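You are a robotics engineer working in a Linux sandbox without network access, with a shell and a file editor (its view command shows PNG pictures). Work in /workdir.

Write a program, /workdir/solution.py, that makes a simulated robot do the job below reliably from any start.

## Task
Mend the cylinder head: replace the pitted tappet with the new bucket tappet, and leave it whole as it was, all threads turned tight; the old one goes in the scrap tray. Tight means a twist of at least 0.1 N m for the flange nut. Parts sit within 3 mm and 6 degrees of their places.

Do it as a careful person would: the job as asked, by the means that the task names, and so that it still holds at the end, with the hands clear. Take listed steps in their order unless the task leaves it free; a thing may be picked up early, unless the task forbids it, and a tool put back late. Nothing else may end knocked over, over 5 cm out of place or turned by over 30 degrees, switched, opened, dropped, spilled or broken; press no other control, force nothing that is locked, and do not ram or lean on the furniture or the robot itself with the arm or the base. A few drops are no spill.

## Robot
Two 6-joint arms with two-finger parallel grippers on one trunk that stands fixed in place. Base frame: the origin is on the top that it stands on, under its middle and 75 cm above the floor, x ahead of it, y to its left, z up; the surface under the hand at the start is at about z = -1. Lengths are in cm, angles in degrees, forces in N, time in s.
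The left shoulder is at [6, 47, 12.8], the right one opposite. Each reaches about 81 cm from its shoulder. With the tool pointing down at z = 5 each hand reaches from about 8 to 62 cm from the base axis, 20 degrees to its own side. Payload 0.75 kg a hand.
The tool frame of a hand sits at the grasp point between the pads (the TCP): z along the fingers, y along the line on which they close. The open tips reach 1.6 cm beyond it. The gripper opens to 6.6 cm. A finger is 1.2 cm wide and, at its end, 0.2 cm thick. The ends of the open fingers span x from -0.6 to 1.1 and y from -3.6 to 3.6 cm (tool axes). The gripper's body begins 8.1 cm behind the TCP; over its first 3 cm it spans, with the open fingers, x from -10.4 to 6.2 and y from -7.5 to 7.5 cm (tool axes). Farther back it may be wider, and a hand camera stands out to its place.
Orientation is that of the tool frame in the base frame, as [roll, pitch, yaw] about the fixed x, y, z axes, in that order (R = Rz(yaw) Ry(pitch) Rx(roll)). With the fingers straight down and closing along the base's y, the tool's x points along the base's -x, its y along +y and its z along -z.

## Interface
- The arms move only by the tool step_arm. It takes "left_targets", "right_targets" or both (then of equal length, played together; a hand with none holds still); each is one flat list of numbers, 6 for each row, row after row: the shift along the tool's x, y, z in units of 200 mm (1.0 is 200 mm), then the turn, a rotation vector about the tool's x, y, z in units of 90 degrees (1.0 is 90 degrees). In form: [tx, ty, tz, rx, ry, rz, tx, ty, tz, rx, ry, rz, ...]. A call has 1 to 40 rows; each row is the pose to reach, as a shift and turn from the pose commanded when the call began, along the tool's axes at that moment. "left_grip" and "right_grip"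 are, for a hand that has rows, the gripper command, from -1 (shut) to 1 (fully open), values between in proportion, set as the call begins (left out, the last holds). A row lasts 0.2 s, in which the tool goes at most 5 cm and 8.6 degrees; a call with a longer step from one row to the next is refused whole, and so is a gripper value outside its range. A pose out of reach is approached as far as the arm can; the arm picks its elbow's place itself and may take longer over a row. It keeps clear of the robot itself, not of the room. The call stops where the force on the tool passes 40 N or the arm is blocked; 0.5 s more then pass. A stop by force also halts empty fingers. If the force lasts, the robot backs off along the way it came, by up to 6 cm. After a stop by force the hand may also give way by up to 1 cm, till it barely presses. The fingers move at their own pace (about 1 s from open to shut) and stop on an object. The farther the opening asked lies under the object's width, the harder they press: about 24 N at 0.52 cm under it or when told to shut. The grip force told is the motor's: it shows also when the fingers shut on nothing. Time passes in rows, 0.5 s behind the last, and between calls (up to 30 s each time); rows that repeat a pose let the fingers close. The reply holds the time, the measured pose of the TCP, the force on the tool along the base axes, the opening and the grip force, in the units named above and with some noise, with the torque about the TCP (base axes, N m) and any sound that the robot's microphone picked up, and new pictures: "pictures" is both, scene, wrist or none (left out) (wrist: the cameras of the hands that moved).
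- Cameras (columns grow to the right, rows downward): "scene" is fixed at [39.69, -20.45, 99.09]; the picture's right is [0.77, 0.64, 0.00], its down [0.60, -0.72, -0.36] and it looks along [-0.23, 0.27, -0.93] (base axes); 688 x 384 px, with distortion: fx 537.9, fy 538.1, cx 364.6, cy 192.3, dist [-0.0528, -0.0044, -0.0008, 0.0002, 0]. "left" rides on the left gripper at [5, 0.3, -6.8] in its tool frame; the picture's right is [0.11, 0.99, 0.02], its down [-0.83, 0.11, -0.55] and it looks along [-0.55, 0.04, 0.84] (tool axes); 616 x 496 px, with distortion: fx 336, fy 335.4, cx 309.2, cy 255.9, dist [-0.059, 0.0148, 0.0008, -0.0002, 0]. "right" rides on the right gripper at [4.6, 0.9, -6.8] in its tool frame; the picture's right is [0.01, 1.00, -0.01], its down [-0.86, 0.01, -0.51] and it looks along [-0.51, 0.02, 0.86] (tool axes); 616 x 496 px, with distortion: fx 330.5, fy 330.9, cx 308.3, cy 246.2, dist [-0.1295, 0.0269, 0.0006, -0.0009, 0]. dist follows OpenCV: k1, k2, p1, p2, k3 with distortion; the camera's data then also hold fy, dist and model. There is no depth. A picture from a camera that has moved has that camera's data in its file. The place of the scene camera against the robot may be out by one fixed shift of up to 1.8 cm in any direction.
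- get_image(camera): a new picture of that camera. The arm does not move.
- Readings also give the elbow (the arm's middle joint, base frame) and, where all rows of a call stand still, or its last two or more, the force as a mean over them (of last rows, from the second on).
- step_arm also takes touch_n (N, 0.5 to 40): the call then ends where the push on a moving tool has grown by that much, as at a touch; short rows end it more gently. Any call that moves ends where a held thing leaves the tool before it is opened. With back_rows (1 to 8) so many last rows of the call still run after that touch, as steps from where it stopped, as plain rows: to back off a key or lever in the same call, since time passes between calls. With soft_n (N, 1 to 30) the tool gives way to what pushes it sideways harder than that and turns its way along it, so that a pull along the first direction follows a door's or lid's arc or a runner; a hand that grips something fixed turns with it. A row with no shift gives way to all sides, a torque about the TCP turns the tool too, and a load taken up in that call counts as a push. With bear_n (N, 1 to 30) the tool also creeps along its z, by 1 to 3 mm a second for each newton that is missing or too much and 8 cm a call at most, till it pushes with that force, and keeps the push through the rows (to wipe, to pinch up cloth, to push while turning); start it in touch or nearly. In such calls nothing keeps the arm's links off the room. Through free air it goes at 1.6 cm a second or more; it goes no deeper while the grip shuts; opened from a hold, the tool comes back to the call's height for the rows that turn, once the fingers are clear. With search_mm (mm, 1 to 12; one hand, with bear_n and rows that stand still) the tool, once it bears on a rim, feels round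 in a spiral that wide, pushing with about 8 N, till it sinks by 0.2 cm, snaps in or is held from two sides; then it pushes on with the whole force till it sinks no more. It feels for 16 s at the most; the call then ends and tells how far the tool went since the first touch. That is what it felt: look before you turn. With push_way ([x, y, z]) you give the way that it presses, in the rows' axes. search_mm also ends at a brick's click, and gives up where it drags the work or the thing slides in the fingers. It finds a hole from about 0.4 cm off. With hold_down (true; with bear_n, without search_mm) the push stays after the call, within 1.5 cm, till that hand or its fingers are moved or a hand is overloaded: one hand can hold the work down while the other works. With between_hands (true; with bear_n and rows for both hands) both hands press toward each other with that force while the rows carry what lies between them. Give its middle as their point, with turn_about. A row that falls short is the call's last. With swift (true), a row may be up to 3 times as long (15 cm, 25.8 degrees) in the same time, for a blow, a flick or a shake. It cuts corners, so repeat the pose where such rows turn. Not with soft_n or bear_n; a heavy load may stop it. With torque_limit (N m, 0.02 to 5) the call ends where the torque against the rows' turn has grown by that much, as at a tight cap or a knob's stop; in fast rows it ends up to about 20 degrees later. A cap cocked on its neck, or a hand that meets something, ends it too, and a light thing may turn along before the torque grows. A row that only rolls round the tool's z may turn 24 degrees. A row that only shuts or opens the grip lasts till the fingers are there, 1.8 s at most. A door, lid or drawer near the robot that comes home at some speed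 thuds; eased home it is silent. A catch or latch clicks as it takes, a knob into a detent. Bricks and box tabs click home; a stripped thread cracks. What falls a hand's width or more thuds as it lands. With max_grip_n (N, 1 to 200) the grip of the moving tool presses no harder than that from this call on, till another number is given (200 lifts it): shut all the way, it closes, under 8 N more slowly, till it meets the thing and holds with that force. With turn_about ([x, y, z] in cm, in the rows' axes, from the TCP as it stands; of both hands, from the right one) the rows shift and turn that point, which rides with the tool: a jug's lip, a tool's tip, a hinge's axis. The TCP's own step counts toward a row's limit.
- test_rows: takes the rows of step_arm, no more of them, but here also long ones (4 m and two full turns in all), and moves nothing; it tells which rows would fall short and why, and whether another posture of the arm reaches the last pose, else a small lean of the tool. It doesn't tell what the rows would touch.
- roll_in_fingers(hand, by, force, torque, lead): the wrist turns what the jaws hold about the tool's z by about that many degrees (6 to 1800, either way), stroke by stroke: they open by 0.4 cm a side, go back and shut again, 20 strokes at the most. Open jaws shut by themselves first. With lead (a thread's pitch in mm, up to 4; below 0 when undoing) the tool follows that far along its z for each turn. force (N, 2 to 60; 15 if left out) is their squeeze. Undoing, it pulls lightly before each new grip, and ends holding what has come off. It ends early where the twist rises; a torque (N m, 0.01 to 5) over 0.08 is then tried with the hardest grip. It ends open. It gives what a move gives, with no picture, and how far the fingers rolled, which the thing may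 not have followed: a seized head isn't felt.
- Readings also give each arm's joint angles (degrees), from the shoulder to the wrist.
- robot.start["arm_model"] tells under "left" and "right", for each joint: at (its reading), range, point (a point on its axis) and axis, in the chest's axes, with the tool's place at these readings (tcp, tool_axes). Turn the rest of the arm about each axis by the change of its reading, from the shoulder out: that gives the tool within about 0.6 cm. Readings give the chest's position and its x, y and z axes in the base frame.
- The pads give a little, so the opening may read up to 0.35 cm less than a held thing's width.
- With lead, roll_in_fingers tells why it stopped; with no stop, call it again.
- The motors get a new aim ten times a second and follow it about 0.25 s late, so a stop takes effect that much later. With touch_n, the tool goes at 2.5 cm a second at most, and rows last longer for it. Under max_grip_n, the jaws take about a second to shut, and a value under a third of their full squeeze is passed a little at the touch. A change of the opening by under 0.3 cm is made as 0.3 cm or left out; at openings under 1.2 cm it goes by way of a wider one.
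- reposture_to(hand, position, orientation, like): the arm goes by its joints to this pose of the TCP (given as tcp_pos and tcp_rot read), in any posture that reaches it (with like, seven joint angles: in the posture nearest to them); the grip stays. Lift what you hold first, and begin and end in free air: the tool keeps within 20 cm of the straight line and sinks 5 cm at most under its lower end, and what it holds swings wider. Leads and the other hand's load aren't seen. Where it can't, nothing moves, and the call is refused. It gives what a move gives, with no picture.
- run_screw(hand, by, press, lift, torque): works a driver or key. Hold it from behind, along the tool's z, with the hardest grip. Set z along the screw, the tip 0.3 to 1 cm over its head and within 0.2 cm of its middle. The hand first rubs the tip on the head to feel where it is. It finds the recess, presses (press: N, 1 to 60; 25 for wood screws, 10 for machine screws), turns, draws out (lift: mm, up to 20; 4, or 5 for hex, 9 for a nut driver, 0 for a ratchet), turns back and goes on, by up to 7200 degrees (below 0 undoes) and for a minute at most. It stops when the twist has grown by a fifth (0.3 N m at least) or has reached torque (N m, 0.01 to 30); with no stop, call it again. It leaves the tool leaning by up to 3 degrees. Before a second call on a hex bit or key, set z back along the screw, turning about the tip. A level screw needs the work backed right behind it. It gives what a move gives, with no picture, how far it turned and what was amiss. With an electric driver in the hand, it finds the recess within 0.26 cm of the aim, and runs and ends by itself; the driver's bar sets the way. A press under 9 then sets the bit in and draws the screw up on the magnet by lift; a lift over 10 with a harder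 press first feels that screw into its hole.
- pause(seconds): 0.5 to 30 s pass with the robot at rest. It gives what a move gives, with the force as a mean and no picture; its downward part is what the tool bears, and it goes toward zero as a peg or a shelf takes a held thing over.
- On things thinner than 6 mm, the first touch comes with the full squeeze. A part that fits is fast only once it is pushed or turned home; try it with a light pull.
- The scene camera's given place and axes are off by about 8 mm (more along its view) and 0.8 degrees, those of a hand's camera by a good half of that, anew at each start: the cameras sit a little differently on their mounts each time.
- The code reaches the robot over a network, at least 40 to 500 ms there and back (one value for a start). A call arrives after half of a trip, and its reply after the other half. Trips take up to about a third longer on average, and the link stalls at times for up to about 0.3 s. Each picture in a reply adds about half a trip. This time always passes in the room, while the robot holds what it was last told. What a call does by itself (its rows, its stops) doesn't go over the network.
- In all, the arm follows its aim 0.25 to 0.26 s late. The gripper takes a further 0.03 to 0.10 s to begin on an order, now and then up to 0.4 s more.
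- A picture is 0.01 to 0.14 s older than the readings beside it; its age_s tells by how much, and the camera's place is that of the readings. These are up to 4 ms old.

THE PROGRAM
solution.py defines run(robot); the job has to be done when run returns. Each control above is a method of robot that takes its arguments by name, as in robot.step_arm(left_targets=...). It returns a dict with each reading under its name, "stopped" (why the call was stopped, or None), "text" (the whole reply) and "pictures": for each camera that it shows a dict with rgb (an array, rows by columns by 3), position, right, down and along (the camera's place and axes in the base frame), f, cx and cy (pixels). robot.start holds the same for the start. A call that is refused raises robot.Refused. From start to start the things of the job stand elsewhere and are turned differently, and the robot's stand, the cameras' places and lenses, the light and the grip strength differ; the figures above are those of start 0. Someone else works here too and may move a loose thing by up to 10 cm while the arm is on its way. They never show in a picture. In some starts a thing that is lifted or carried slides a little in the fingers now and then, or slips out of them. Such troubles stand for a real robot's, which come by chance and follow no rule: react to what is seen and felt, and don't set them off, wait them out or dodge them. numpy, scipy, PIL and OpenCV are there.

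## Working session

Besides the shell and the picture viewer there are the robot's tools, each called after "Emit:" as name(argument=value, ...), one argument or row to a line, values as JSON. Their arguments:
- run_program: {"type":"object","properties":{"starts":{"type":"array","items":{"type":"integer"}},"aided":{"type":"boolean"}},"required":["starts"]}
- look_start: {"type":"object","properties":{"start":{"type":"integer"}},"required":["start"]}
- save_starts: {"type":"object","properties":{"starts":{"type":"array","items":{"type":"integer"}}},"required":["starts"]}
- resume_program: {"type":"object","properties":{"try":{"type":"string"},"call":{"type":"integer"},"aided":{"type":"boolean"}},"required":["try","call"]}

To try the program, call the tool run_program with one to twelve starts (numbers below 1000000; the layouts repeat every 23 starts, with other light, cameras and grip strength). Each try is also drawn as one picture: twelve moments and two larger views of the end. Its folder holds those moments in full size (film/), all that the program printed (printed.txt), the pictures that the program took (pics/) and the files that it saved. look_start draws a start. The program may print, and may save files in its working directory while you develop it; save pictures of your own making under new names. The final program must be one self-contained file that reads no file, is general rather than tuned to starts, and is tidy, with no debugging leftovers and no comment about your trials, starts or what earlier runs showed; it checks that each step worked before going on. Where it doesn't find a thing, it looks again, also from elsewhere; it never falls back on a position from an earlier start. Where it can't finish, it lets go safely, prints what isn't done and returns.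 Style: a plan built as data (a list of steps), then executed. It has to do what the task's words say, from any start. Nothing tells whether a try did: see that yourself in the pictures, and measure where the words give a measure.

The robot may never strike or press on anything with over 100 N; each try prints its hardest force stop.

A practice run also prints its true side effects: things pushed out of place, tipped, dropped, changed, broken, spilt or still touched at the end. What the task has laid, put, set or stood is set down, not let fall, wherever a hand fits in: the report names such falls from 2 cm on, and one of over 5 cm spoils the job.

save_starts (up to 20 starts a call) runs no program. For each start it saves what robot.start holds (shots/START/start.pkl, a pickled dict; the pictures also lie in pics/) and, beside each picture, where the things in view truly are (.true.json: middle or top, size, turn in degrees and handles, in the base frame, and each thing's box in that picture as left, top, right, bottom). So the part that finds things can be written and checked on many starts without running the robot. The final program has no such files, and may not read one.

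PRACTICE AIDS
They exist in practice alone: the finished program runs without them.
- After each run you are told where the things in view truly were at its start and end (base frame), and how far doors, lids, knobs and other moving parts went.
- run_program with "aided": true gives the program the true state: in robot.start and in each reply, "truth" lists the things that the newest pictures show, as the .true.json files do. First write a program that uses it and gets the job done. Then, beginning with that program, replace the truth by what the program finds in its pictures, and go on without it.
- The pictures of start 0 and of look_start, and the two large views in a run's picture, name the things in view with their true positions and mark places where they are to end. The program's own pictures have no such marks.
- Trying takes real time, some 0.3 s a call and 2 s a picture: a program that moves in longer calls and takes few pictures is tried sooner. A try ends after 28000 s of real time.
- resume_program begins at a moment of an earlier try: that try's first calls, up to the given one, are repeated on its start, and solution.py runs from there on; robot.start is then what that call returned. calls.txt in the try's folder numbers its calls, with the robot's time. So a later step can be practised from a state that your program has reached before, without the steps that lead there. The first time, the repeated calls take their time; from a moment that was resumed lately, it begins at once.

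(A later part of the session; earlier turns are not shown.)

```bash
cd /workdir; cat src/30_arm.py src/45_shapes.py
```

```text
# ---------------------------------------------------------------------------------------------------- arms

OPEN = 6.6
TIP = 1.6
# Outline of a fingertip as its camera sees it, in tool axes with y counted from the gripping face.
FINGER = np.array([[1.16, 0.88, 0], [0.845, 0.166, TIP], [0.845, 0, TIP], [-0.152, 0, TIP], [-0.717, 0.15, 0]])


def finger_edges(opening):
    parts = polyline(FINGER[:2], 0.16), polyline(FINGER[2:], 0.16)
    points = np.vstack([part[0] for part in parts]) + [0, opening / 2, 0]
    tangents = np.vstack([part[1] for part in parts])
    return np.r_[points, points * [1, -1, 1]], np.r_[tangents, tangents * [-1, 1, -1]]


def finger_mask(view, eye):
    """The pixels that the fingers cover."""
    back = np.linspace(0, 3.4, 18)[:, None]
    outline = np.r_[FINGER[1] + back[::-1] * (FINGER[0] - FINGER[1]), FINGER[2:3],
                    FINGER[3] + back * (FINGER[4] - FINGER[3])] + [0, view.opening / 2, 0]
    mask = np.zeros(view.grey.shape, np.uint8)
    for side in (-1, 1):
        pixels = view.project(outline * [1, side, 1], eye)
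        pixels = pixels[pixels[:, 0] > -999]
        beyond = [pixels[-1] + [0, 900], pixels[0] + [900 * side, 900], pixels[0] + [900 * side, 0]]
        cv2.fillPoly(mask, [np.r_[pixels, beyond].astype(np.int32)], 255)
    return cv2.dilate(mask, np.ones((5, 5)))


class Chain:
    """The kinematics of one arm."""
    USED = [0, 1, 3, 4, 5, 6]

    def __init__(self, model, chest):
        self.zero = np.radians(np.array(model["at"])[self.USED])
        self.limits = np.radians(np.array(model["range"])[self.USED])
        self.points = np.array(model["point"])[self.USED] + chest
        self.axes = unit(np.array(model["axis"])[self.USED])
        self.tool = frame(model["tcp"] + chest, Rotation.from_matrix(np.array(model["tool_axes"]).T).as_matrix())

    def links(self, joints):
        poses = [np.eye(4)]
        for axis, point, angle in zip(self.axes, self.points, joints - self.zero):
            axes = rotation(axis * angle)
            poses.append(poses[-1] @ frame(point - axes @ point, axes))
        return poses[1:]

    def pose(self, joints):
        return self.links(joints)[-1] @ self.tool

    def solve(self, goal, joints, still=()):
        """Joints for a pose; with some joints kept still, the position goes before the orientation."""
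        joints = joints.copy()
        weight = np.repeat([1.0, 2.0 if still else 20.0], 3)
        free = [j for j in range(6) if j not in still]
        for _ in range(40):
            links = self.links(joints)
            pose = links[-1] @ self.tool
            axes = np.array([link[:3, :3] @ axis for link, axis in zip(links, self.axes)])
            levers = pose[:3, 3] - np.array([carry(link, point) for link, point in zip(links, self.points)])
            slopes = (np.c_[np.cross(axes, levers), axes] * weight)[free]
            error = np.r_[goal[:3, 3] - pose[:3, 3], rotation_vector(goal[:3, :3] @ pose[:3, :3].T)] * weight
            step = np.linalg.solve(slopes @ slopes.T + 0.01 * np.eye(len(free)), slopes @ error)
            joints[free] += step * min(1.0, 0.3 / (np.abs(step).max() + 1e-12))
            if np.abs(step).max() < 1e-5:
                break
        return joints

    def strain(self, poses):
        """How near poses bring the arm to its limits: 0 at ease, 1 at a limit."""
        shoulder, elbow, wrist = self.points[[1, 2, 4]]
        fingers, closing = poses[:, :3, 2], poses[:, :3, 1]
        reach = poses[:, :3, 3] - norm(self.tool[:3, 3] - wrist) * fingers - shoulder
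        stretch = norm(reach, axis=1) / (norm(elbow - shoulder) + norm(wrist - elbow))
        slope = np.arcsin(unit(reach)[:, 2:]) - np.arccos(np.minimum(stretch, 1))[:, None]
        forearm = np.cos(slope) * unit(reach * FLAT) + np.sin(slope) * UP
        hinge = unit(np.cross(forearm, fingers))
        bend, roll = between(forearm, fingers), between(hinge, closing)
        twist = between(hinge, unit(np.cross(UP, reach)))
        return np.max([0 * bend, (stretch - 0.88) / 0.105, (bend - 105) / 19, (35 - bend) / 25, (roll - 140) / 30,
                       (twist - 50) / 70, (22 - norm(reach * FLAT, axis=1)) / 10], axis=0) ** 4


class Arm:
    """One arm, moved by its true pose: the readings corrected by joint offsets and by the newest look."""
    SHOULDER = 1
    LEAST_MOVE = np.radians([0.03, 0.05, 0.05, 0.08, 0.06, 0.3])

    def __init__(self, robot, side):
        self.robot, self.side = robot, side
        self.chain = Chain(robot.start["arm_model"][side], np.array(robot.start["chest position"]))
        self.base = self.chain.points[self.SHOULDER]
        self.sign = np.sign(self.base[1])
        self.play = np.radians([0.14, 1.05, 0.42, 0.15, 0.2, 0.17])
        self.wound = np.zeros(6)
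        self.bias, self.fix = np.zeros(6), np.eye(4)
        self.eye = self.told_eye = self.view = None
        self.load = self.in_hand = self.held_width = None
        self.take(robot.start)

    @property
    def pose(self):
        return self.fix @ self.chain.pose(self.joints + self.bias)

    @property
    def position(self):
        return self.pose[:3, 3]

    @property
    def yaw(self):
        return yaw_of(self.pose)

    @property
    def keeps_aim(self):
        return "commanded pose is now the measured" not in self.reply["text"]

    def reading(self, name):
        return np.array(self.reply[f"{self.side}_{name}"])

    def take(self, reply):
        self.reply = reply
        read = frame(self.reading("tcp_pos"), Rotation.from_euler("xyz", self.reading("tcp_rot"), True).as_matrix())
        self.joints = self.chain.solve(read, np.radians(self.reading("joint angles")[Chain.USED]))
        self.opening = float(self.reading("opening"))
        self.view = View(reply["pictures"][self.side]) if self.side in (reply.get("pictures") or {}) else None
        if self.view:
            if self.eye is None:
                self.eye = self.told_eye = inv(read) @ self.view.pose
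            self.view.arm, self.view.joints, self.view.opening = self, self.joints, self.opening
            self.place_view(self.view, self.fix)
        if self.load:
            self.load.pose = self.pose @ self.in_hand
            if self.opening < self.held_width - 0.7:
                part, self.load = self.load, None
                part.state = LOST
                raise Trouble(f"the {part.name} slipped out of the fingers")
        return reply

    def place_view(self, view, fix=np.eye(4)):
        view.tool = fix @ self.chain.pose(view.joints + self.bias)
        view.pose, view.covered = view.tool @ self.eye, finger_mask(view, self.eye)

    def joints_for(self, goal, near=None, still=()):
        near = self.joints if near is None else near
        return self.chain.solve(inv(self.fix) @ goal, near + self.bias, still) - self.bias

    def send(self, steps, grip=None, look=False, **options):
        rows = [np.r_[step[:3, 3] / 20, np.degrees(rotation_vector(step[:3, :3])) / 90] for step in steps]
        options[f"{self.side}_targets"] = [round(float(value), 6) for value in np.ravel(rows)]
        if grip is not None:
            options[f"{self.side}_grip"] = float(np.clip(2 * grip / OPEN - 1, -1, 1))
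        if look:
            options["pictures"] = "wrist"
        try:
            return self.take(self.robot.step_arm(**options))
        except self.robot.Refused as refusal:
            raise Trouble(f"a move of the {self.side} arm was refused ({refusal})") from refusal

    def stay(self, rows=1, **options):
        before = self.joints
        reply = self.send([np.eye(4)] * rows, **options)
        self.wound = (self.wound + before - self.joints) * self.keeps_aim
        return reply

    def follow(self, poses, still=(), pressing=False, **options):
        """Go through poses, a row for each, leading each joint by the play that its friction leaves."""
        while len(poses) > 38:
            reply, poses = self.follow(poses[:30], grip=options.get("grip")), poses[30:]
            if reply["stopped"]:
                return reply
        first, count = self.joints, len(poses)
        joints, wound, aims = first, self.wound, []
        for pose in poses:
            change = self.joints_for(pose, joints, still) - joints
            moving = np.abs(change) * count > self.LEAST_MOVE
            wound = np.where(moving, np.sign(change) * self.play, np.clip(wound, -self.play / 2, self.play / 2))
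            if count > 1 and not aims:
                aims.append(self.chain.pose(joints + wound))
            joints = joints + change
            aims.append(self.chain.pose(joints + wound))
        reply = self.send(inv(self.chain.pose(first + self.wound)) @ np.array(aims + aims[-1:]), **options)
        left = joints + wound - self.joints
        moved = moving & ((np.abs(self.joints - first) > np.radians(0.1)) | (count > 3))
        if not self.keeps_aim:
            self.wound = np.zeros(6)
        elif pressing and not reply["stopped"]:
            self.wound = left
        else:
            if count <= 2 and not reply["stopped"]:
                reversed_now = moved & (np.sign(wound) * self.wound < -0.2 * self.play)
                learnt = np.clip(left * np.sign(wound), 0.3 * self.play, 1.7 * self.play + 0.002)
                self.play = np.where(reversed_now, 0.85 * self.play + 0.15 * learnt, self.play)
            self.wound = np.where(moved, np.sign(wound) * self.play, np.clip(left, -self.play, self.play))
        return reply

    def move(self, goal, pace=3.0, **options):
        """Go straight to a pose; the shoulder, which has the most play, takes no part in a slight move."""
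        slight = (abs(self.joints_for(goal) - self.joints)[self.SHOULDER] < np.radians(0.45)
                  and norm(goal[:3, 3] - self.position) < 5)
        return self.follow(straight(self.pose, goal, pace), (self.SHOULDER,) if slight else (), **options)

    def arc(self, goal, height, pull):
        """Poses on a way round the shoulder that keeps over a height and never overwinds the wrist."""
        ends = []
        for pose in (self.pose, goal):
            reach = (pose[:3, 3] - self.base) * FLAT
            heading = wrap(bearing(reach) + 45 * self.sign) - 45 * self.sign
            axes = turn("z", -heading) @ pose[:3, :3]
            tilt = np.degrees(rotation_vector(axes @ down(yaw_of(axes)).T))
            ends.append(np.r_[heading, yaw_of(axes), norm(reach), max(pose[2, 3], height), tilt])
        change = ends[1] - ends[0]
        length = norm([np.radians(change[0]) * max(end[2] for end in ends), abs(change[2]) + 3 * pull, change[3]])
        poses = []
        for part in np.linspace(0, 1, int(max(length / 3, (abs(change[:2].sum()) + norm(change[4:])) / 6)) + 2):
            heading, yaw, radius, level, *tilt = ends[0] + part * change
            poses.append(frame(self.base * FLAT, turn("z", heading))
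                         @ frame([radius - pull * np.sin(np.pi * part), 0, level], rotation(np.radians(tilt)) @ down(yaw)))
        return poses

    def spin(self, degrees, rise=0.0, pace=23.9, **options):
        """Set the grip, then roll about the tool's axis, anticlockwise as seen from above."""
        parts = np.linspace(0, 1, int(np.ceil(abs(degrees) / pace)) + 1)
        steps = [frame([0, 0, -rise * part], turn("z", -degrees * part)) for part in parts]
        aim = self.chain.pose(self.joints + self.wound) @ steps[-1]
        reply = self.send(steps, **options)
        self.wound = np.clip(self.chain.solve(aim, self.joints) - self.joints, -self.play, self.play) * self.keeps_aim
        return reply

    def settle(self, goal, within=0.06, height=0.2, tries=6):
        """Repeat a short move until the tool rests close enough to the goal."""
        for _ in range(tries):
            miss = goal[:3, 3] - self.position
            if norm(miss[:2]) < within and abs(miss[2]) < height and askew(goal, self.pose) < 0.6 + 10 * within:
                break
            self.move(goal)


# ---------------------------------------------------------------------------------------------------- loose parts

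class Shape:
    """The form of a part, made of convex prisms; its origin is in the middle of its top face."""

    def __init__(self, size):
        self.size = size
        self.points, self.tangents, self.faces = np.zeros((0, 3)), np.zeros((0, 3)), np.zeros((0, 2, 3))
        self.solids = []

    def edge(self, points, tangents, faces=np.zeros((2, 3))):
        """Add an edge; one between two given faces of a round side shows only where it is the outline."""
        self.points, self.tangents = np.r_[self.points, self.size * points], np.r_[self.tangents, tangents]
        self.faces = np.r_[self.faces, np.broadcast_to(faces, (len(points), 2, 3))]
        return self

    def ring(self, points):
        return self.edge(points, unit(np.roll(points, -1, axis=0) - np.roll(points, 1, axis=0)))

    def prism(self, corners, reach, spacing):
        reach = np.array(reach, float)
        sides = unit(np.cross(np.roll(corners, -1, axis=0) - corners, reach))
        sides *= np.sign(sides[0] @ (corners[0] - corners.mean(axis=0)))
        normals = np.r_[sides, [-unit(reach), unit(reach)]]
        self.solids.append((normals, self.size * (normals * np.r_[corners, corners[:1], corners[:1] + reach]).sum(1)))
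        rounded = len(corners) > 8
        for end in (corners, corners + reach):
            self.ring(end) if rounded else self.edge(*polyline(np.r_[end, end[:1]], spacing))
        for k, corner in enumerate(corners if norm(reach) > 0.5 else []):
            self.edge(*polyline([corner, corner + reach], spacing), sides[[k - 1, k]] * rounded)
        return self

    def seen(self, pose, view):
        """The edge points and tangents, in the part's axes, that neither the part nor the head hides from a view."""
        sight = carry(inv(pose), view.pose[:3, 3]) - self.points
        index = np.nonzero(np.einsum("nkj,nj->nk", self.faces, sight).prod(axis=1) <= 0)[0]
        for normals, offsets in self.solids:
            rate = sight[index] @ normals.T + 1e-9
            part = (offsets - 0.02 - self.points[index] @ normals.T) / rate
            index = index[np.where(rate > 0, part, 1).min(axis=1) <= np.where(rate < 0, part, 0).max(axis=1)]
        if view.head:
            index = index[~view.head.hides(carry(pose, self.points[index]), view.pose[:3, 3])]
        return self.points[index], self.tangents[index]


def edge_scores(view, maps, shape, pose, shifts):
    """How well the edges of a shape, moved by each of the shifts, agree with a view."""
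    points, tangents = shape.seen(pose, view)
    points = carry(pose, points)
    normals = view.outline(points, tangents @ pose[:3, :3].T)[1]
    direction = np.round(bearing(normals.T) / 15).astype(int) % 12
    pixels = view.project(points + shifts[:, None])
    shown = view.shows(pixels)
    column, row = np.moveaxis(np.round(pixels).astype(int) * shown[..., None], -1, 0)
    return (maps[direction, row, column] * shown).sum(axis=1) / np.maximum(shown.sum(axis=1), 10 + 0.5 * len(points))


def search(views, shape, poses, spots, allowed, tolerance=0.0):
    """Likely poses of a part, best first: it lies in one of the poses, moved to one of a grid of spots."""
    step = norm(spots[1, 0] - spots[0, 0])
    flat = spots.reshape(-1, 3)
    tiles = np.unique(np.floor((flat - flat[0]) / 5) @ [1000, 1, 0], return_inverse=True)[1]
    total, best, kinds = np.zeros(spots.shape[:2]), np.zeros(len(flat)), np.zeros(len(flat), int)
    for view in views:
        distance = view.pose[2, 3] - flat[0, 2]
        maps = view.edge_maps(int(np.clip(0.7 * step * view.focal[0] / distance, 2, 4)))
        pixels = view.project(flat + poses[0][:3, 3])
        shown = view.shows(pixels) & allowed(flat + poses[0][:3, 3], view)
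        busy = shown & (view.sample(pixels, cv2.blur(maps.max(axis=0) ** 2, (81, 81))) > 0.04)
        scores = np.zeros((len(poses), len(flat)))
        for tile in np.unique(tiles[busy]):
            index = np.nonzero(busy & (tiles == tile))[0]
            middle = flat[index].mean(axis=0)
            scores[:, index] = [edge_scores(view, maps, shape, shifted(pose, middle), flat[index] - middle)
                                for pose in poses]
        kinds, best = np.where(scores.max(axis=0) > best, scores.argmax(axis=0), kinds), np.maximum(best, scores.max(0))
        near = ndimage.maximum_filter(scores.max(axis=0).reshape(total.shape), 2 * round(tolerance / step) + 1)
        total += shown.reshape(total.shape) * np.maximum(near - 0.55, -0.15)
    peaks = (total == ndimage.maximum_filter(total, round(1.5 / step))) & (total > 0)
    labels, count = ndimage.label(peaks)
    places = ndimage.maximum_position(best, labels.ravel(), range(1, count + 1)) if count else []
    found = [(total.flat[place[0]], shifted(poses[kinds[place]], flat[place])) for place in places]
    return sorted(found, key=lambda item: -item[0])


def fit_shape(view, shape, pose, spread, axes=np.eye(3)):
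    """Draw a pose onto a view's edges and tell how well it agrees; spread is how far it may shift and turn."""
    def moved(values):
        return pivot @ nudge(values) @ inv(pivot) @ pose

    pivot, values = frame(pose[:3, 3], axes), np.zeros(6)
    for reach in (4, 2, 1.5):
        points, tangents = shape.seen(moved(values), view)
        pixels, normals = view.outline(carry(moved(values), points), tangents @ moved(values)[:3, :3].T)
        edge, strength = view.edges(pixels, normals, reach)
        weight = view.shows(pixels) * strength / (strength + 8) / (0.2 + 0.15 * reach)
        values = adjust(lambda v: ((view.project(carry(moved(v), points)) - edge) * normals).sum(axis=1) * weight,
                        spread, values, rounds=2)
    return moved(values), edge_scores(view, view.edge_maps(1), shape, moved(values), np.zeros((1, 3)))[0]


def best_match(view, shape, poses, shifts, penalty=0.0):
    """The one of all poses, each moved by each shift, that agrees best with a view."""
    maps = view.edge_maps(3)
    scores = np.array([edge_scores(view, maps, shape, pose, shifts) for pose in poses]) - penalty
    pose, shift = np.unravel_index(scores.argmax(), scores.shape)
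    return shifted(poses[pose], shifts[shift])


def nut_shape(size):
    hexagon = Shape(size).prism(0.74 * circle(6), [0, 0, -1.08], 0.25).ring(0.415 * circle(12))
    return hexagon.prism(0.835 * circle(28) - 1.08 * UP, [0, 0, -0.14], 0.25)


def cap_shape(size):
    corners = np.array([[1, 1, 0], [-1, 1, 0], [-1, -1, 0], [1, -1, 0]]) * [0.816, 2.96, 0]
    block = Shape(size).prism(corners, [0, 0, -1.73], 0.3)
    return block.ring(0.43 * circle(14) + [0, STUD_SPAN, 0]).ring(0.43 * circle(14) - [0, STUD_SPAN, 0])


def tappet_shape(size):
    return Shape(size).prism(1.44 * circle(32) - 0.08 * UP, [0, 0, -2.37], 0.5).ring(1.37 * circle(32))


def shaft_shape(size):
    """The camshaft with its origin on the axis between the bearings and its flange toward -x."""
    ring, fine, along = circle(24)[:, ::-1], circle(360)[:, ::-1], np.array([1.0, 0, 0])
    shape = Shape(size)
    for radius, start, end in ((1.06, -14.52, 12.6), (1.86, -15.77, -14.52), (1.38, -5.56, -5.28), (1.38, 5.28, 5.56)):
        shape.prism(radius * ring + start * along, (end - start) * along, 0.3)
    for seat, angle in zip(SEATS, (-120, 0, 120) * 2):
        support = np.maximum(1.44, 0.6 + 1.6 * fine @ turn("x", angle) @ UP)
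        lobe = ring / (ring @ fine.T / support).max(axis=1, keepdims=True)
        shape.prism(lobe + (seat - 0.663) * along, 1.326 * along, 0.4)
    return shape


@dataclass(frozen=True)
class Kind:
    """How parts of one kind are built and handled."""
    form: object
    block: tuple    # half length, half width, rounding and top of an upright block round it
    height: float   # of its origin above the bench
    period: int     # the turn after which it is gripped alike
    width: float    # between the fingers
    opening: float  # of the fingers as they come down beside it
    depth: float    # of the fingertips under its origin
    aside: float    # of its origin along the tool's x
    entry: float    # how far above its place it first meets the head
    lean: int       # the most that the tool may lean when it fits the part


NUT = Kind(nut_shape, (0, 0, 0.85, 0), 1.22, 60, 1.28, 2.5, 0.75, 0.0, 0.9, 0)
CAP = Kind(cap_shape, (0.82, 2.96, 0, 0), 1.73, 180, 5.92, OPEN, 1.2, 0.3, 2.63, 16)
TAPPET = Kind(tappet_shape, (0, 0, 1.45, 0), 2.53, 15, 2.88, 4.1, 0.78, 0.3, 1.47, 24)
SHAFT = Kind(shaft_shape, (13.8, 0, 2.0, 2.05), 1.6, 180, 2.12, 4.4, 0.8, 0.3, 1.0, 5)


class Part:
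    """A loose part: where it belongs and where it was last known to be."""

    def __init__(self, name, kind, size, home):
        self.name, self.kind, self.size, self.shape = name, kind, size, kind.form(size)
        self.home = self.pose = home
        self.state = FITTED

    @property
    def position(self):
        return self.pose[:3, 3]

    @property
    def height(self):
        return self.kind.height * self.size

    @property
    def round(self):
        return self.kind.period < 180

    def holds(self, most):
        """Poses of the tool, in the part's axes, that grip it leaning by so much at the most, and their leans."""
        leans = [lean for lean in (0, -5, 5, -10, 10, -16, 16, -24, 24, -33, 33) if abs(lean) <= most]
        holds = [(down(yaw, lean), TIP - self.kind.depth + 0.004 * abs(lean), lean)
                 for lean in leans for yaw in range(0, 360, self.kind.period)]
        return (np.array([frame(-axes @ [self.kind.aside, 0, along], axes) for axes, along, _ in holds]),
                np.array([lean for _, _, lean in holds]))

    def footprint(self):
        """The centres, in the part's axes, and the radius of discs that cover it."""
        length, width, rounding, _ = self.size * np.array(self.kind.block)
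        centres = np.linspace(-1, 1, int(max(length, width)) + 1)[:, None] * [length, width, 0] * [length > width, width > length, 0]
        return centres, rounding + min(length, width)

    def distance(self, points):
        local = (points - self.position) @ turn("z", yaw_of(self.pose))
        return block_distance(local, self.size * np.r_[0, 0, self.kind.block])
```

```bash
cd /workdir; cat src/40_head.py src/50_bench.py src/60_job.py
```

```text
# ---------------------------------------------------------------------------------------------------- the head

# The head's proportions: origin in the middle of its deck, x along the camshaft. Its size is measured anew.
HOLES = grid([-11.9, -5.853, 5.853, 11.9], [-4.194, 4.194], [0]).reshape(-1, 3)
HOLE_RADIUS = 0.535
DECK_HEIGHT = 9.19
RIM = np.array([13.88, 6.05, 0.82])
SEATS = [-10.435, -6.733, -1.854, 1.854, 6.733, 10.435]
BEARINGS = [-4.29, 4.29]
STUD_SPAN, STUD_TOP = 2.14, 5.31
TAPPET_TOP, AXIS_HEIGHT, CAP_TOP, NUT_TOP = 1.06, 2.575, 4.41, 5.63


class Head:
    """Where the cylinder head stands and how large it is."""

    def __init__(self, position, yaw, size=1.0):
        self.position, self.yaw, self.size = np.array(position, float), yaw, size
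        self.axes = turn("z", yaw)

    def at(self, *point):
        return self.position + self.size * np.asarray(point if len(point) > 1 else point[0], float) @ self.axes.T

    def local(self, points):
        return (np.asarray(points) - self.position) @ self.axes / self.size

    @property
    def bench(self):
        return self.position[2] - DECK_HEIGHT * self.size

    def covers(self, points, margin=0.0):
        return (np.abs(self.local(points))[..., :2] < RIM[:2] + margin).all(axis=-1)

    def hides(self, points, eye):
        """Whether the head's body stands between points and an eye."""
        start = self.local(points)
        way = self.local(eye) - start + 1e-9
        parts = np.sort([([*-RIM[:2], -DECK_HEIGHT - 1] - start) / way, ([*RIM[:2], -0.1] - start) / way], axis=0)
        return np.maximum(parts[0].max(axis=-1), 0) < parts[1].min(axis=-1)


def spot_head(view, deck):
    """The head as its pattern of holes shows it, or None."""
    pixels = dark_discs(view, deck, HOLE_RADIUS)
    if len(pixels) < 5:
        return None
    spots, model = view.on_level(pixels[:14], deck) @ [1, 1j, 0], HOLES @ [1, 1j, 0]
    guesses = []
    for (a, b), (i, j) in product(combinations(spots, 2), permutations(model, 2)):
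        gain = (a - b) / (i - j)
        if abs(abs(gain) - 1) < 0.22 and gain.imag >= 0:
            gaps = np.abs((a + gain * (model - i))[:, None] - spots).min(axis=1)
            guesses.append((np.maximum(0, 1 - gaps ** 2).sum(), a - gain * i, gain))
    score, origin, gain = max(guesses, key=lambda guess: guess[0], default=(0, 0, 0))
    return Head([origin.real, origin.imag, deck], np.degrees(np.angle(gain)), abs(gain)) if score > 4.2 else None


def match_holes(view, head, slack):
    """Which holes the view shows, and their pixels; slack is how far the camera's pose may be out."""
    pixels = dark_discs(view, head.position[2], HOLE_RADIUS * head.size)
    if not len(pixels):
        return np.zeros(0, int), pixels
    offsets = view.on_level(pixels, head.position[2]) - head.at(HOLES)[:, None]
    shifts = [shift for shift in offsets.reshape(-1, 3) if norm(shift) < slack] or [np.zeros(3)]
    gaps = max((norm(offsets - shift, axis=2) for shift in shifts),
               key=lambda gaps: np.maximum(0, 0.5 * slack - gaps.min(axis=1)).sum())
    holes = np.nonzero(gaps.min(axis=1) < 0.5 * slack)[0]
    return holes, pixels[gaps.argmin(axis=1)[holes]]


def fit_fingers(arm, views):
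    """Find the open fingertips in the mean of several views; gives their residuals for a camera mount."""
    picture = {"rgb": np.mean([view.colour for view in views], axis=0), "f": views[0].focal[0],
               "fy": views[0].focal[1], "cx": views[0].centre[0], "cy": views[0].centre[1], "dist": views[0].lens,
               **dict(zip(("right", "down", "along", "position"), arm.told_eye[:3].T))}
    view = View(picture)
    points, tangents = finger_edges(views[0].opening)
    normals = view.outline(points, tangents)[1]
    across, deep = np.arange(-1.5, 1.51, 0.1), np.arange(-1.8, 1.81, 0.2)
    shifts = grid(across, across, deep).reshape(-1, 3)
    trial = view.project(points - (shifts @ view.pose[:3, :3].T)[:, None])
    soft = np.log(cv2.GaussianBlur(view.grey, (0, 0), 1.5) + 10)
    contrast = (view.sample(trial + 3 * normals, soft) - view.sample(trial - 3 * normals, soft)).mean(axis=1)
    mount = np.r_[shifts[contrast.argmax()], np.zeros(3)]

    def residuals(values):
        return ((view.project(points, view.pose @ nudge(values)) - edge) * normals).sum(axis=1)[strength > 4] / 0.4

    for reach in (5, 2):
        pixels, normals = view.outline(points, tangents, view.pose @ nudge(mount))
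        edge, strength = view.edges(pixels, normals, reach, 1)
        mount = adjust(residuals, Calibration.MOUNT_SPREAD, mount)
    if np.sum(np.abs(residuals(mount)) < 2) < 0.7 * len(points):
        raise Trouble(f"the {arm.side} camera does not show its fingertips")
    return mount, residuals


class Calibration:
    """Fits the head, the arms' joint offsets and the cameras' mounts to all sightings of holes and fingers."""
    MOUNT_SPREAD = [0.4, 0.4, 0.6, 0.4, 0.4, 0.4]
    JOINT_SPREAD = [1.5, 0.6, 0.6, 3.0, 2.0, 3.0]

    def __init__(self, head):
        self.first = head
        self.values = np.zeros(5)
        self.arms, self.fingers, self.sightings = [], [], []

    def add_arm(self, arm, views):
        mount, residuals = fit_fingers(arm, views)
        self.arms.append(arm)
        self.fingers.append(residuals)
        self.values = np.r_[self.values, np.zeros(6), mount]
        arm.eye = arm.told_eye @ nudge(mount)

    def head(self, values):
        return Head(self.first.position + values[:3], self.first.yaw + values[3], 1 + values[4])

    def residuals(self, values):
        holes = self.head(values).at(HOLES)
        own = values[5:].reshape(-1, 2, 6)
        errors = [fingers(mount) for fingers, (_, mount) in zip(self.fingers, own)]
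        for view, seen, pixels in self.sightings:
            bias, mount = own[self.arms.index(view.arm)]
            pose = view.arm.chain.pose(view.joints + np.radians(bias)) @ view.arm.told_eye @ nudge(mount)
            errors.append((view.project(holes[seen], pose) - pixels).ravel() / 0.4)
        return np.concatenate(errors)

    def solve(self):
        spread = [5, 5, 2, 10, 0.03] + (self.JOINT_SPREAD + self.MOUNT_SPREAD) * len(self.arms)
        self.values = adjust(self.residuals, spread, self.values)
        for arm, (bias, mount) in zip(self.arms, self.values[5:].reshape(-1, 2, 6)):
            arm.bias, arm.eye, arm.fix = np.radians(bias), arm.told_eye @ nudge(mount), np.eye(4)
        return self.head(self.values)


# ---------------------------------------------------------------------------------------------------- the bench

TRAY = np.array([6.1, 4.8, 2.4])
TRAY_FLOOR = 0.4
# The head's fixed features as upright blocks: middle, half length, half width, rounding, top.
HEAD_BLOCKS = np.array([(0, 0, 13.9, 6.05, 0.5, 0)]
                       + [(0, y, 13.5, 0, 0.4, RIM[2]) for y in (-5.65, 5.65)]
                       + [(x, 0, 0, 5.65, 0.4, RIM[2]) for x in (-13.47, 13.47)]
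                       + [(x, 0, 0.82, 2.96, 0, 2.68) for x in BEARINGS]
                       + [(x, y, 0, 0, 0.4, STUD_TOP) for x in BEARINGS for y in (-STUD_SPAN, STUD_SPAN)])


def tint(colour):
    """Hue and saturation as the angle and size of a complex number."""
    return colour @ np.exp(2j * np.pi * np.arange(3) / 3).astype(np.complex64) / (colour.max(axis=-1) + 10)


def hand_points(opening):
    """Points on a hand, in tool axes."""
    points = []
    for back in (0, 0.8, 1.6, 2.6, 3.6, 4.8, 6, 7.5, 9):
        across = np.linspace(-0.15 - 0.35 * min(back, 5.5), 0.85 + 0.2 * min(back, 5.5), 3)
        outward = opening / 2 + np.linspace(0, 0.17 + 0.45 * back, 3)
        points.append(grid(across, np.r_[outward, -outward], [TIP - back]))
    points.append(grid([-3.5, 0, 3.5], np.linspace(-7.5, 7.5, 7), [-8.1, -11]))
    points.append(grid([-10.4, -8, -5.5], [-2.6, 0, 2.6], [-8.1, -11.5, -15]))
    points.append(grid([4, 6.2], [-1.5, 0.3, 2.1], [-6.2, -9]))
    points += [4 * circle(8) - back * UP for back in (15, 20)]
    return np.vstack([part.reshape(-1, 3) for part in points])


def block_distance(points, block):
    beyond = np.abs(points[..., :2] - block[:2]) - block[2:4]
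    aside = norm(np.maximum(beyond, 0), axis=-1) + np.minimum(beyond.max(axis=-1), 0) - block[4]
    above = points[..., 2] - block[5]
    return np.hypot(np.maximum(aside, 0), np.maximum(above, 0)) + np.minimum(np.maximum(aside, above), 0)


def rod_distance(points, start, end, radius):
    way = np.subtract(end, start)
    part = np.clip((points - start) @ way / (way @ way), 0, 1)
    return norm(points - start - part[..., None] * way, axis=-1) - radius


class Bench:
    """A map of the bench in cells of 1 cm: where it is bare, and how tall things elsewhere can be at the most."""

    def __init__(self, head, views):
        self.head = head
        self.cells = grid(np.arange(-30, 61), np.arange(-65, 66), [head.bench])[:, :, 0]
        self.tallest, self.votes = np.full(self.cells.shape[:2], 28.0), np.zeros(self.cells.shape[:2])
        self.balance, self.wood = {}, {}
        for arm in {view.arm for view in views}:
            self.learn_colours(arm, [view for view in views if view.arm is arm])
        for view in views:
            self.vote(view)
        for view in views:
            self.carve(view)

    def shown(self, points, view):
        return view.shows(view.project(points)) & ~self.head.hides(points, view.pose[:3, 3])

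    def learn_colours(self, arm, views):
        """A camera's white balance from the head's grey rim, and the commonest clear colour around the head."""
        def colours(points):
            return np.vstack([view.sample(view.project(points[self.shown(points, view)]), view.colour) for view in views])

        rim = colours(self.head.at(grid(np.arange(-12, 12.1, 0.5), [-5.65, 5.65], [RIM[2]]).reshape(-1, 3))) + 1
        rim = rim[rim.max(axis=1) <= max(245, np.percentile(rim.max(axis=1), 25))]
        self.balance[arm] = np.median(rim.mean(axis=1, keepdims=True) / rim, axis=0)
        around = grid(np.arange(-26, 26.1, 0.5), np.arange(-18, 18.1, 0.5), [-DECK_HEIGHT]).reshape(-1, 3)
        tints = tint(colours(self.head.at(around)) * self.balance[arm])
        tints = tints[(np.abs(tints) > 0.15) & (np.angle(tints) > 0.15)]
        tints = tints[::len(tints) // 1500 + 1]
        near = np.abs(tints[:, None] - tints) < 0.07
        self.wood[arm] = tints[near[near.sum(axis=1).argmax()]].mean()

    def tints(self, view):
        return tint(cv2.GaussianBlur(view.colour, (0, 0), 1.0) * self.balance[view.arm])

    def bare_pixels(self, view):
        ratio = self.tints(view) / self.wood[view.arm]
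        glare = view.colour.max(axis=2) > 245
        return ((np.angle(ratio) > -0.22) & (np.angle(ratio) < 0.25 + 0.3 * glare) & (np.abs(ratio) > 0.62)
                & (np.abs(ratio) < 1.45) & (view.grey > 30)).astype(np.uint8)

    def vote(self, view):
        steep = self.shown(self.cells, view) * np.maximum(0, unit(view.pose[:3, 3] - self.cells)[..., 2] - 0.4) ** 3
        self.votes += steep * (2.0 * view.sample(view.project(self.cells), self.bare_pixels(view)) - 1)

    @property
    def bare(self):
        patches = ndimage.label(ndimage.binary_opening(self.votes > 0, np.ones((3, 3))))[0]
        return (np.bincount(patches.ravel())[patches] > 250) & (patches > 0)

    def carve(self, view):
        """Every ray that ends on bare bench has passed through free air."""
        bare, eye = cv2.erode(self.bare_pixels(view), np.ones((5, 5))), view.pose[:3, 3]
        for height in np.arange(0, eye[2] - self.head.bench - 2, 1.5):
            ends = eye + (self.cells + height * UP - eye) / (1 - height / (eye[2] - self.head.bench))
            free = self.shown(ends, view) & (view.sample(view.project(ends), bare) > 0) & (self.read(self.bare, ends) > 0)
            self.tallest[free] = np.minimum(self.tallest[free], height)

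    def revise(self, view):
        """Strike off the cells on which a new view shows something."""
        steep = self.shown(self.cells, view) & (unit(view.pose[:3, 3] - self.cells)[..., 2] > 0.7)
        taken = steep & (view.sample(view.project(self.cells), self.bare_pixels(view)) == 0)
        self.votes[ndimage.binary_opening(taken, np.ones((2, 2)))] = -1

    def read(self, field, points):
        index = np.moveaxis((points - self.cells[0, 0])[..., :2], -1, 0)
        return ndimage.map_coordinates(field.astype(float), index, order=1, mode="nearest")

    def room(self, points):
        """How far points are from anything but bare bench, and from the bench's edge or something large."""
        bare = self.bare
        large = ndimage.binary_opening(~bare & ~self.head.covers(self.cells, 3), np.ones((11, 11)))
        return [self.read(ndimage.distance_transform_edt(free), points) for free in (bare, ~large)]

    def openness(self, points):
        """The share of bare bench around points."""
        return self.read(ndimage.uniform_filter(self.bare.astype(float), 11), points)

    def doubt(self, points):
        """How deep points lie in space that no camera has seen to be free, apart from around the head and the mast."""
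        known = self.head.covers(self.cells, 4) | (norm(self.cells[..., :2] - [-2, 0], axis=-1) < 10)
        tallest = np.where(known, np.minimum(self.tallest, 3), ndimage.median_filter(self.tallest, 3))
        height = self.read(tallest, points)
        return np.maximum(0, height - np.maximum(points[..., 2] - self.head.bench, 0))

    def distance(self, points):
        """How far points are from the head, the mast and the bench."""
        local = self.head.local(points)
        return np.min([self.head.size * block_distance(local, block) for block in HEAD_BLOCKS]
                      + [block_distance(points, np.array([0, 0, 0, 0, 5.7, 8.5])),
                         rod_distance(points, [0, 0, 10], [-17, 0, 55], 3.3), points[..., 2] - self.head.bench], axis=0)

    def find_tray(self, views):
        """The middle of the red tray's floor, or None."""
        cells = grid(np.arange(-25, 55, 0.5), np.arange(-55, 55, 0.5), [self.head.bench])[:, :, 0]
        votes, seen = np.zeros(cells.shape[:2]), np.zeros(cells.shape[:2])
        for view in views:
            tints, wood = self.tints(view), self.wood[view.arm]
            red = ((tints.real > 0.45) & (np.abs(tints - 0.68) < 0.8 * np.abs(tints - wood))).astype(np.uint8)
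            levels = np.array([cells + TRAY_FLOOR * UP, cells + TRAY[2] * UP])
            shown = self.shown(levels, view).all(axis=0)
            votes += shown * (1.5 * view.sample(view.project(levels), red).all(axis=0) - 0.5)
            seen += shown
        evidence = np.clip(2 * votes / np.maximum(seen, 1), -1, 1)
        offsets = grid(np.arange(-8, 8.1, 0.5), np.arange(-8, 8.1, 0.5), [0])[:, :, 0]
        boxes = [(np.abs(offsets @ turn("z", yaw)) <= TRAY).all(axis=-1) for yaw in range(0, 180, 10)]
        match = np.max([cv2.filter2D(evidence, -1, box / box.sum()) for box in boxes], axis=0)
        return cells[match > match.max() - 0.01].mean(axis=0) + TRAY_FLOOR * UP if match.max() > 0.3 else None


# ---------------------------------------------------------------------------------------------------- getting about

class Workplace:
    """What is known of the bench, and how the hands see it and get about over it."""

    def __init__(self, robot):
        self.arms = [Arm(robot, "right"), Arm(robot, "left")]
        self.head = self.bench = self.calibration = self.busy = None
        self.views, self.parts = [], {}

    @staticmethod
    def home(arm):
        return frame([24, 36 * arm.sign, 28], down())

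    def nearest_arm(self, point):
        return min(self.arms, key=lambda arm: norm(arm.base - point))

    def look(self, arm):
        """The hand's present view, with the arm's pose corrected by the holes that it shows."""
        if arm.view is None:
            arm.stay(look=True)
        view, arm.fix = arm.view, np.eye(4)
        view.head = self.head
        arm.place_view(view)
        seen, pixels = match_holes(view, self.head, 0.8) if self.head.covers(arm.position, 2) else ([], [])
        if len(seen):
            holes, tool = self.head.at(HOLES[seen]), view.tool
            change = adjust(lambda v: (view.project(holes, tool @ nudge(v) @ arm.eye) - pixels).ravel() / 0.25,
                            [0.08] * 3 + [0.12] * 3, rounds=2)
            arm.fix = tool @ nudge(change) @ inv(tool)
            arm.place_view(view, arm.fix)
            trace("  look", arm.side, seen, change)
        trace_view(view)
        return view

    def look_past(self, arm):
        """The hand's present view without what it holds."""
        view = self.look(arm)
        if arm.load:
            pixels = view.project(carry(view.tool @ arm.in_hand, arm.load.shape.points))
            hull = cv2.convexHull(pixels[pixels[:, 0] > -999].astype(np.int32))
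            view.covered = cv2.dilate(cv2.fillConvexPoly(view.covered, hull, 255), np.ones((15, 15)))
        return view

    def glance(self, arm, pose):
        arm.move(pose, look=True)
        self.views.append(arm.view)
        return arm.view

    def find_head(self, arm):
        for x, y, yaw in ((17, 5, 0), (15, 0, 0), (22, 8, 20), (14, 12, -20), (25, 2, 0), (12, 4, 0)):
            head = spot_head(self.glance(arm, frame([x, y * arm.sign, 26], down(yaw * arm.sign, 12))), DECK_HEIGHT - 0.5)
            if head:
                return head
        raise Trouble("the cylinder head was not found")

    def calibrate(self, arm):
        """Look over an arm's side of the bench, then at the head from all sides."""
        for x, y, lean in ((28, 40, 5), (24, 27, 22), (14, 25, 22), (4, 25, 22), (16, 18, 12)):
            self.glance(arm, frame([x, y * arm.sign, 29], down(0, lean)))
        rough = self.find_head(arm)
        self.calibration = self.calibration or Calibration(rough)
        self.calibration.sightings.append((arm.view, *match_holes(arm.view, rough, 2.0)))
        self.calibration.add_arm(arm, [view for view in self.views if view.arm is arm])
        self.head = self.calibration.solve()
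        for along, across, height, yaw in ((4, 3, 12, 0), (3, 0, 14, 80), (3, 1, 13, 35), (0, 1, 13, -35),
                                           (1, 0, 14, -80), (9, 2, 11, 0)):
            spot = self.head.position + [across, along * arm.sign, height]
            reach = (spot - arm.base) * FLAT
            view = self.glance(arm, frame(spot - unit(reach) * max(0, norm(reach) - 50), down(yaw * arm.sign)))
            self.calibration.sightings.append((view, *match_holes(view, self.head, 1.6)))
            self.head = self.calibration.solve()
        arm.move(frame(arm.position + 4 * UP, down()))
        arm.move(self.home(arm))
        for view in self.views:
            view.arm.place_view(view)

    def risks(self, arm, poses, opening, margin=0.0, spare=None):
        """For each pose, the risk from known things (1 at a touch or a limit of the arm) and from unseen ones."""
        points = hand_points(opening)
        wanted = margin + 0.15 + 0.08 * (TIP - points[:, 2])
        if arm.load and margin:
            load = carry(arm.in_hand, arm.load.shape.points[::len(arm.load.shape.points) // 60])
            points, wanted = np.r_[points, load], np.r_[wanted, margin * (0.7 + 0.08 * norm(load, axis=1))]
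        points = np.einsum("nij,kj->nki", poses[:, :3, :3], points) + poses[:, None, :3, 3]
        gaps = [self.bench.distance(points)]
        gaps += [part.distance(points) for part in self.parts.values()
                 if part is not spare and part.state not in (HELD, LOST)]
        gaps += [rod_distance(points, other.base * FLAT, other.base, 7.5) for other in self.arms]
        gaps += [rod_distance(points, *carry(self.home(other), [[0, 0, -9], [0, 0, -20]]), 10)
                 for other in self.arms if other is not arm]
        near = np.maximum(0, 1 - np.min(gaps, axis=0) / wanted).max(axis=1)
        unseen = np.minimum(self.bench.doubt(points) / 4, 1)
        return arm.chain.strain(poses) + near ** 2, 0.4 * unseen.mean(axis=1) + 0.12 * unseen.max(axis=1)

    def costs(self, arm, poses, opening, margin=0.0, spare=None):
        """The risks of poses, with the strain of rising from them."""
        return sum(self.risks(arm, poses, opening, margin, spare)) + 0.4 * arm.chain.strain(frame(6 * UP) @ poses)

    def cheapest(self, arm, poses, opening, extra=0.0, margin=0.0, spare=None):
        """The least sum of a pose's cost and its extra, and which pose has it."""
        extra = np.broadcast_to(extra, len(poses))
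        least = extra + arm.chain.strain(poses)
        order, best = np.argsort(least), (np.inf, 0)
        for batch in np.array_split(order, len(order) // 100 + 1)[:25]:
            if least[batch[0]] >= best[0]:
                break
            costs = extra[batch] + self.costs(arm, poses[batch], opening, margin, spare)
            best = min(best, (costs.min(), batch[costs.argmin()]))
        return best

    def route(self, arm, goal, opening):
        """The lowest clear way to a pose: up, round the shoulder, down."""
        start, best = arm.pose, (np.inf, [])
        if norm((goal - start)[:2, 3]) < 0.7 and askew(goal, start) < 6:
            return straight(start, goal, 2.0)
        floor = min(start[2, 3], goal[2, 3])
        for effort, rise, pull in sorted((0.006 * rise + 0.004 * pull, rise, pull)
                                         for rise in (0, 1.5, *range(3, 28, 2)) for pull in (0, 5, 10, 16)):
            if effort >= best[0]:
                break
            level = arm.arc(goal, floor + rise, pull)
            up, descent = straight(start, level[0], 2.0)[:-1], straight(level[-1], goal, 2.0)
            known, unseen = self.risks(arm, np.array(up + level + descent), opening, 1.6)
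            cost = effort + known[len(up):-len(descent)].max() + 0.15 * unseen.sum()
            best = min(best, (cost, up + level[:1] + level + level[-1:] + descent), key=lambda way: way[0])
        trace("  route", arm.side, goal[:3, 3], yaw_of(goal), "cost", best[0], "top", max(p[2, 3] for p in best[1]), len(best[1]))
        return best[1]

    def travel(self, arm, goal, grip=None, look=False):
        """Bring a hand to a pose in free air, after the other hand has made way."""
        if self.busy not in (None, arm):
            self.travel(self.busy, self.home(self.busy))
        self.busy = arm
        if not self.head.covers(goal[:3, 3], 2):
            arm.fix = np.eye(4)
        for _ in range(4):
            reply = arm.follow(self.route(arm, goal, max(arm.opening, grip or 0)), grip=grip, look=look)
            if norm(goal[:3, 3] - arm.position) < 1.5:
                return
            trace("  SHORT", goal[:3, 3] - arm.position, reply["stopped"])
            if reply["stopped"]:
                arm.move(shifted(arm.pose, 2 * UP + unit((arm.base - arm.position) * FLAT)))
        raise Trouble(f"the {arm.side} hand does not get where it should")

    def look_at(self, arm, point, distance, unlike=()):
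        """A view of a point from about that far, and from another side than the given views."""
        sight = arm.eye[:3, 3] + distance * arm.eye[:3, :3] @ unit(np.array([0, -0.48 if arm.load else -0.25, 1]))
        poses = np.array([frame(point - down(yaw, lean) @ sight, down(yaw, lean))
                          for yaw in range(0, 360, 20) for lean in (20, 10, 0, -12, -24)])
        eyes = (poses @ arm.eye)[:, :3, 3]
        extra = 0.3 * (1 - unit(eyes - point)[:, 2]) + 2.0 * self.head.hides(point, eyes)
        extra += 0.0003 * between(poses[:, :3, 1], arm.pose[:3, 1])
        extra += sum(0.3 * (between(unit(eyes - point), unit(view.pose[:3, 3] - point)) < 25) for view in unlike)
        cost, index = self.cheapest(arm, poses, OPEN, extra, margin=1.0)
        if cost > 1.8:
            return None
        self.travel(arm, poses[index], grip=None if arm.load else OPEN, look=True)
        return self.look_past(arm)
```

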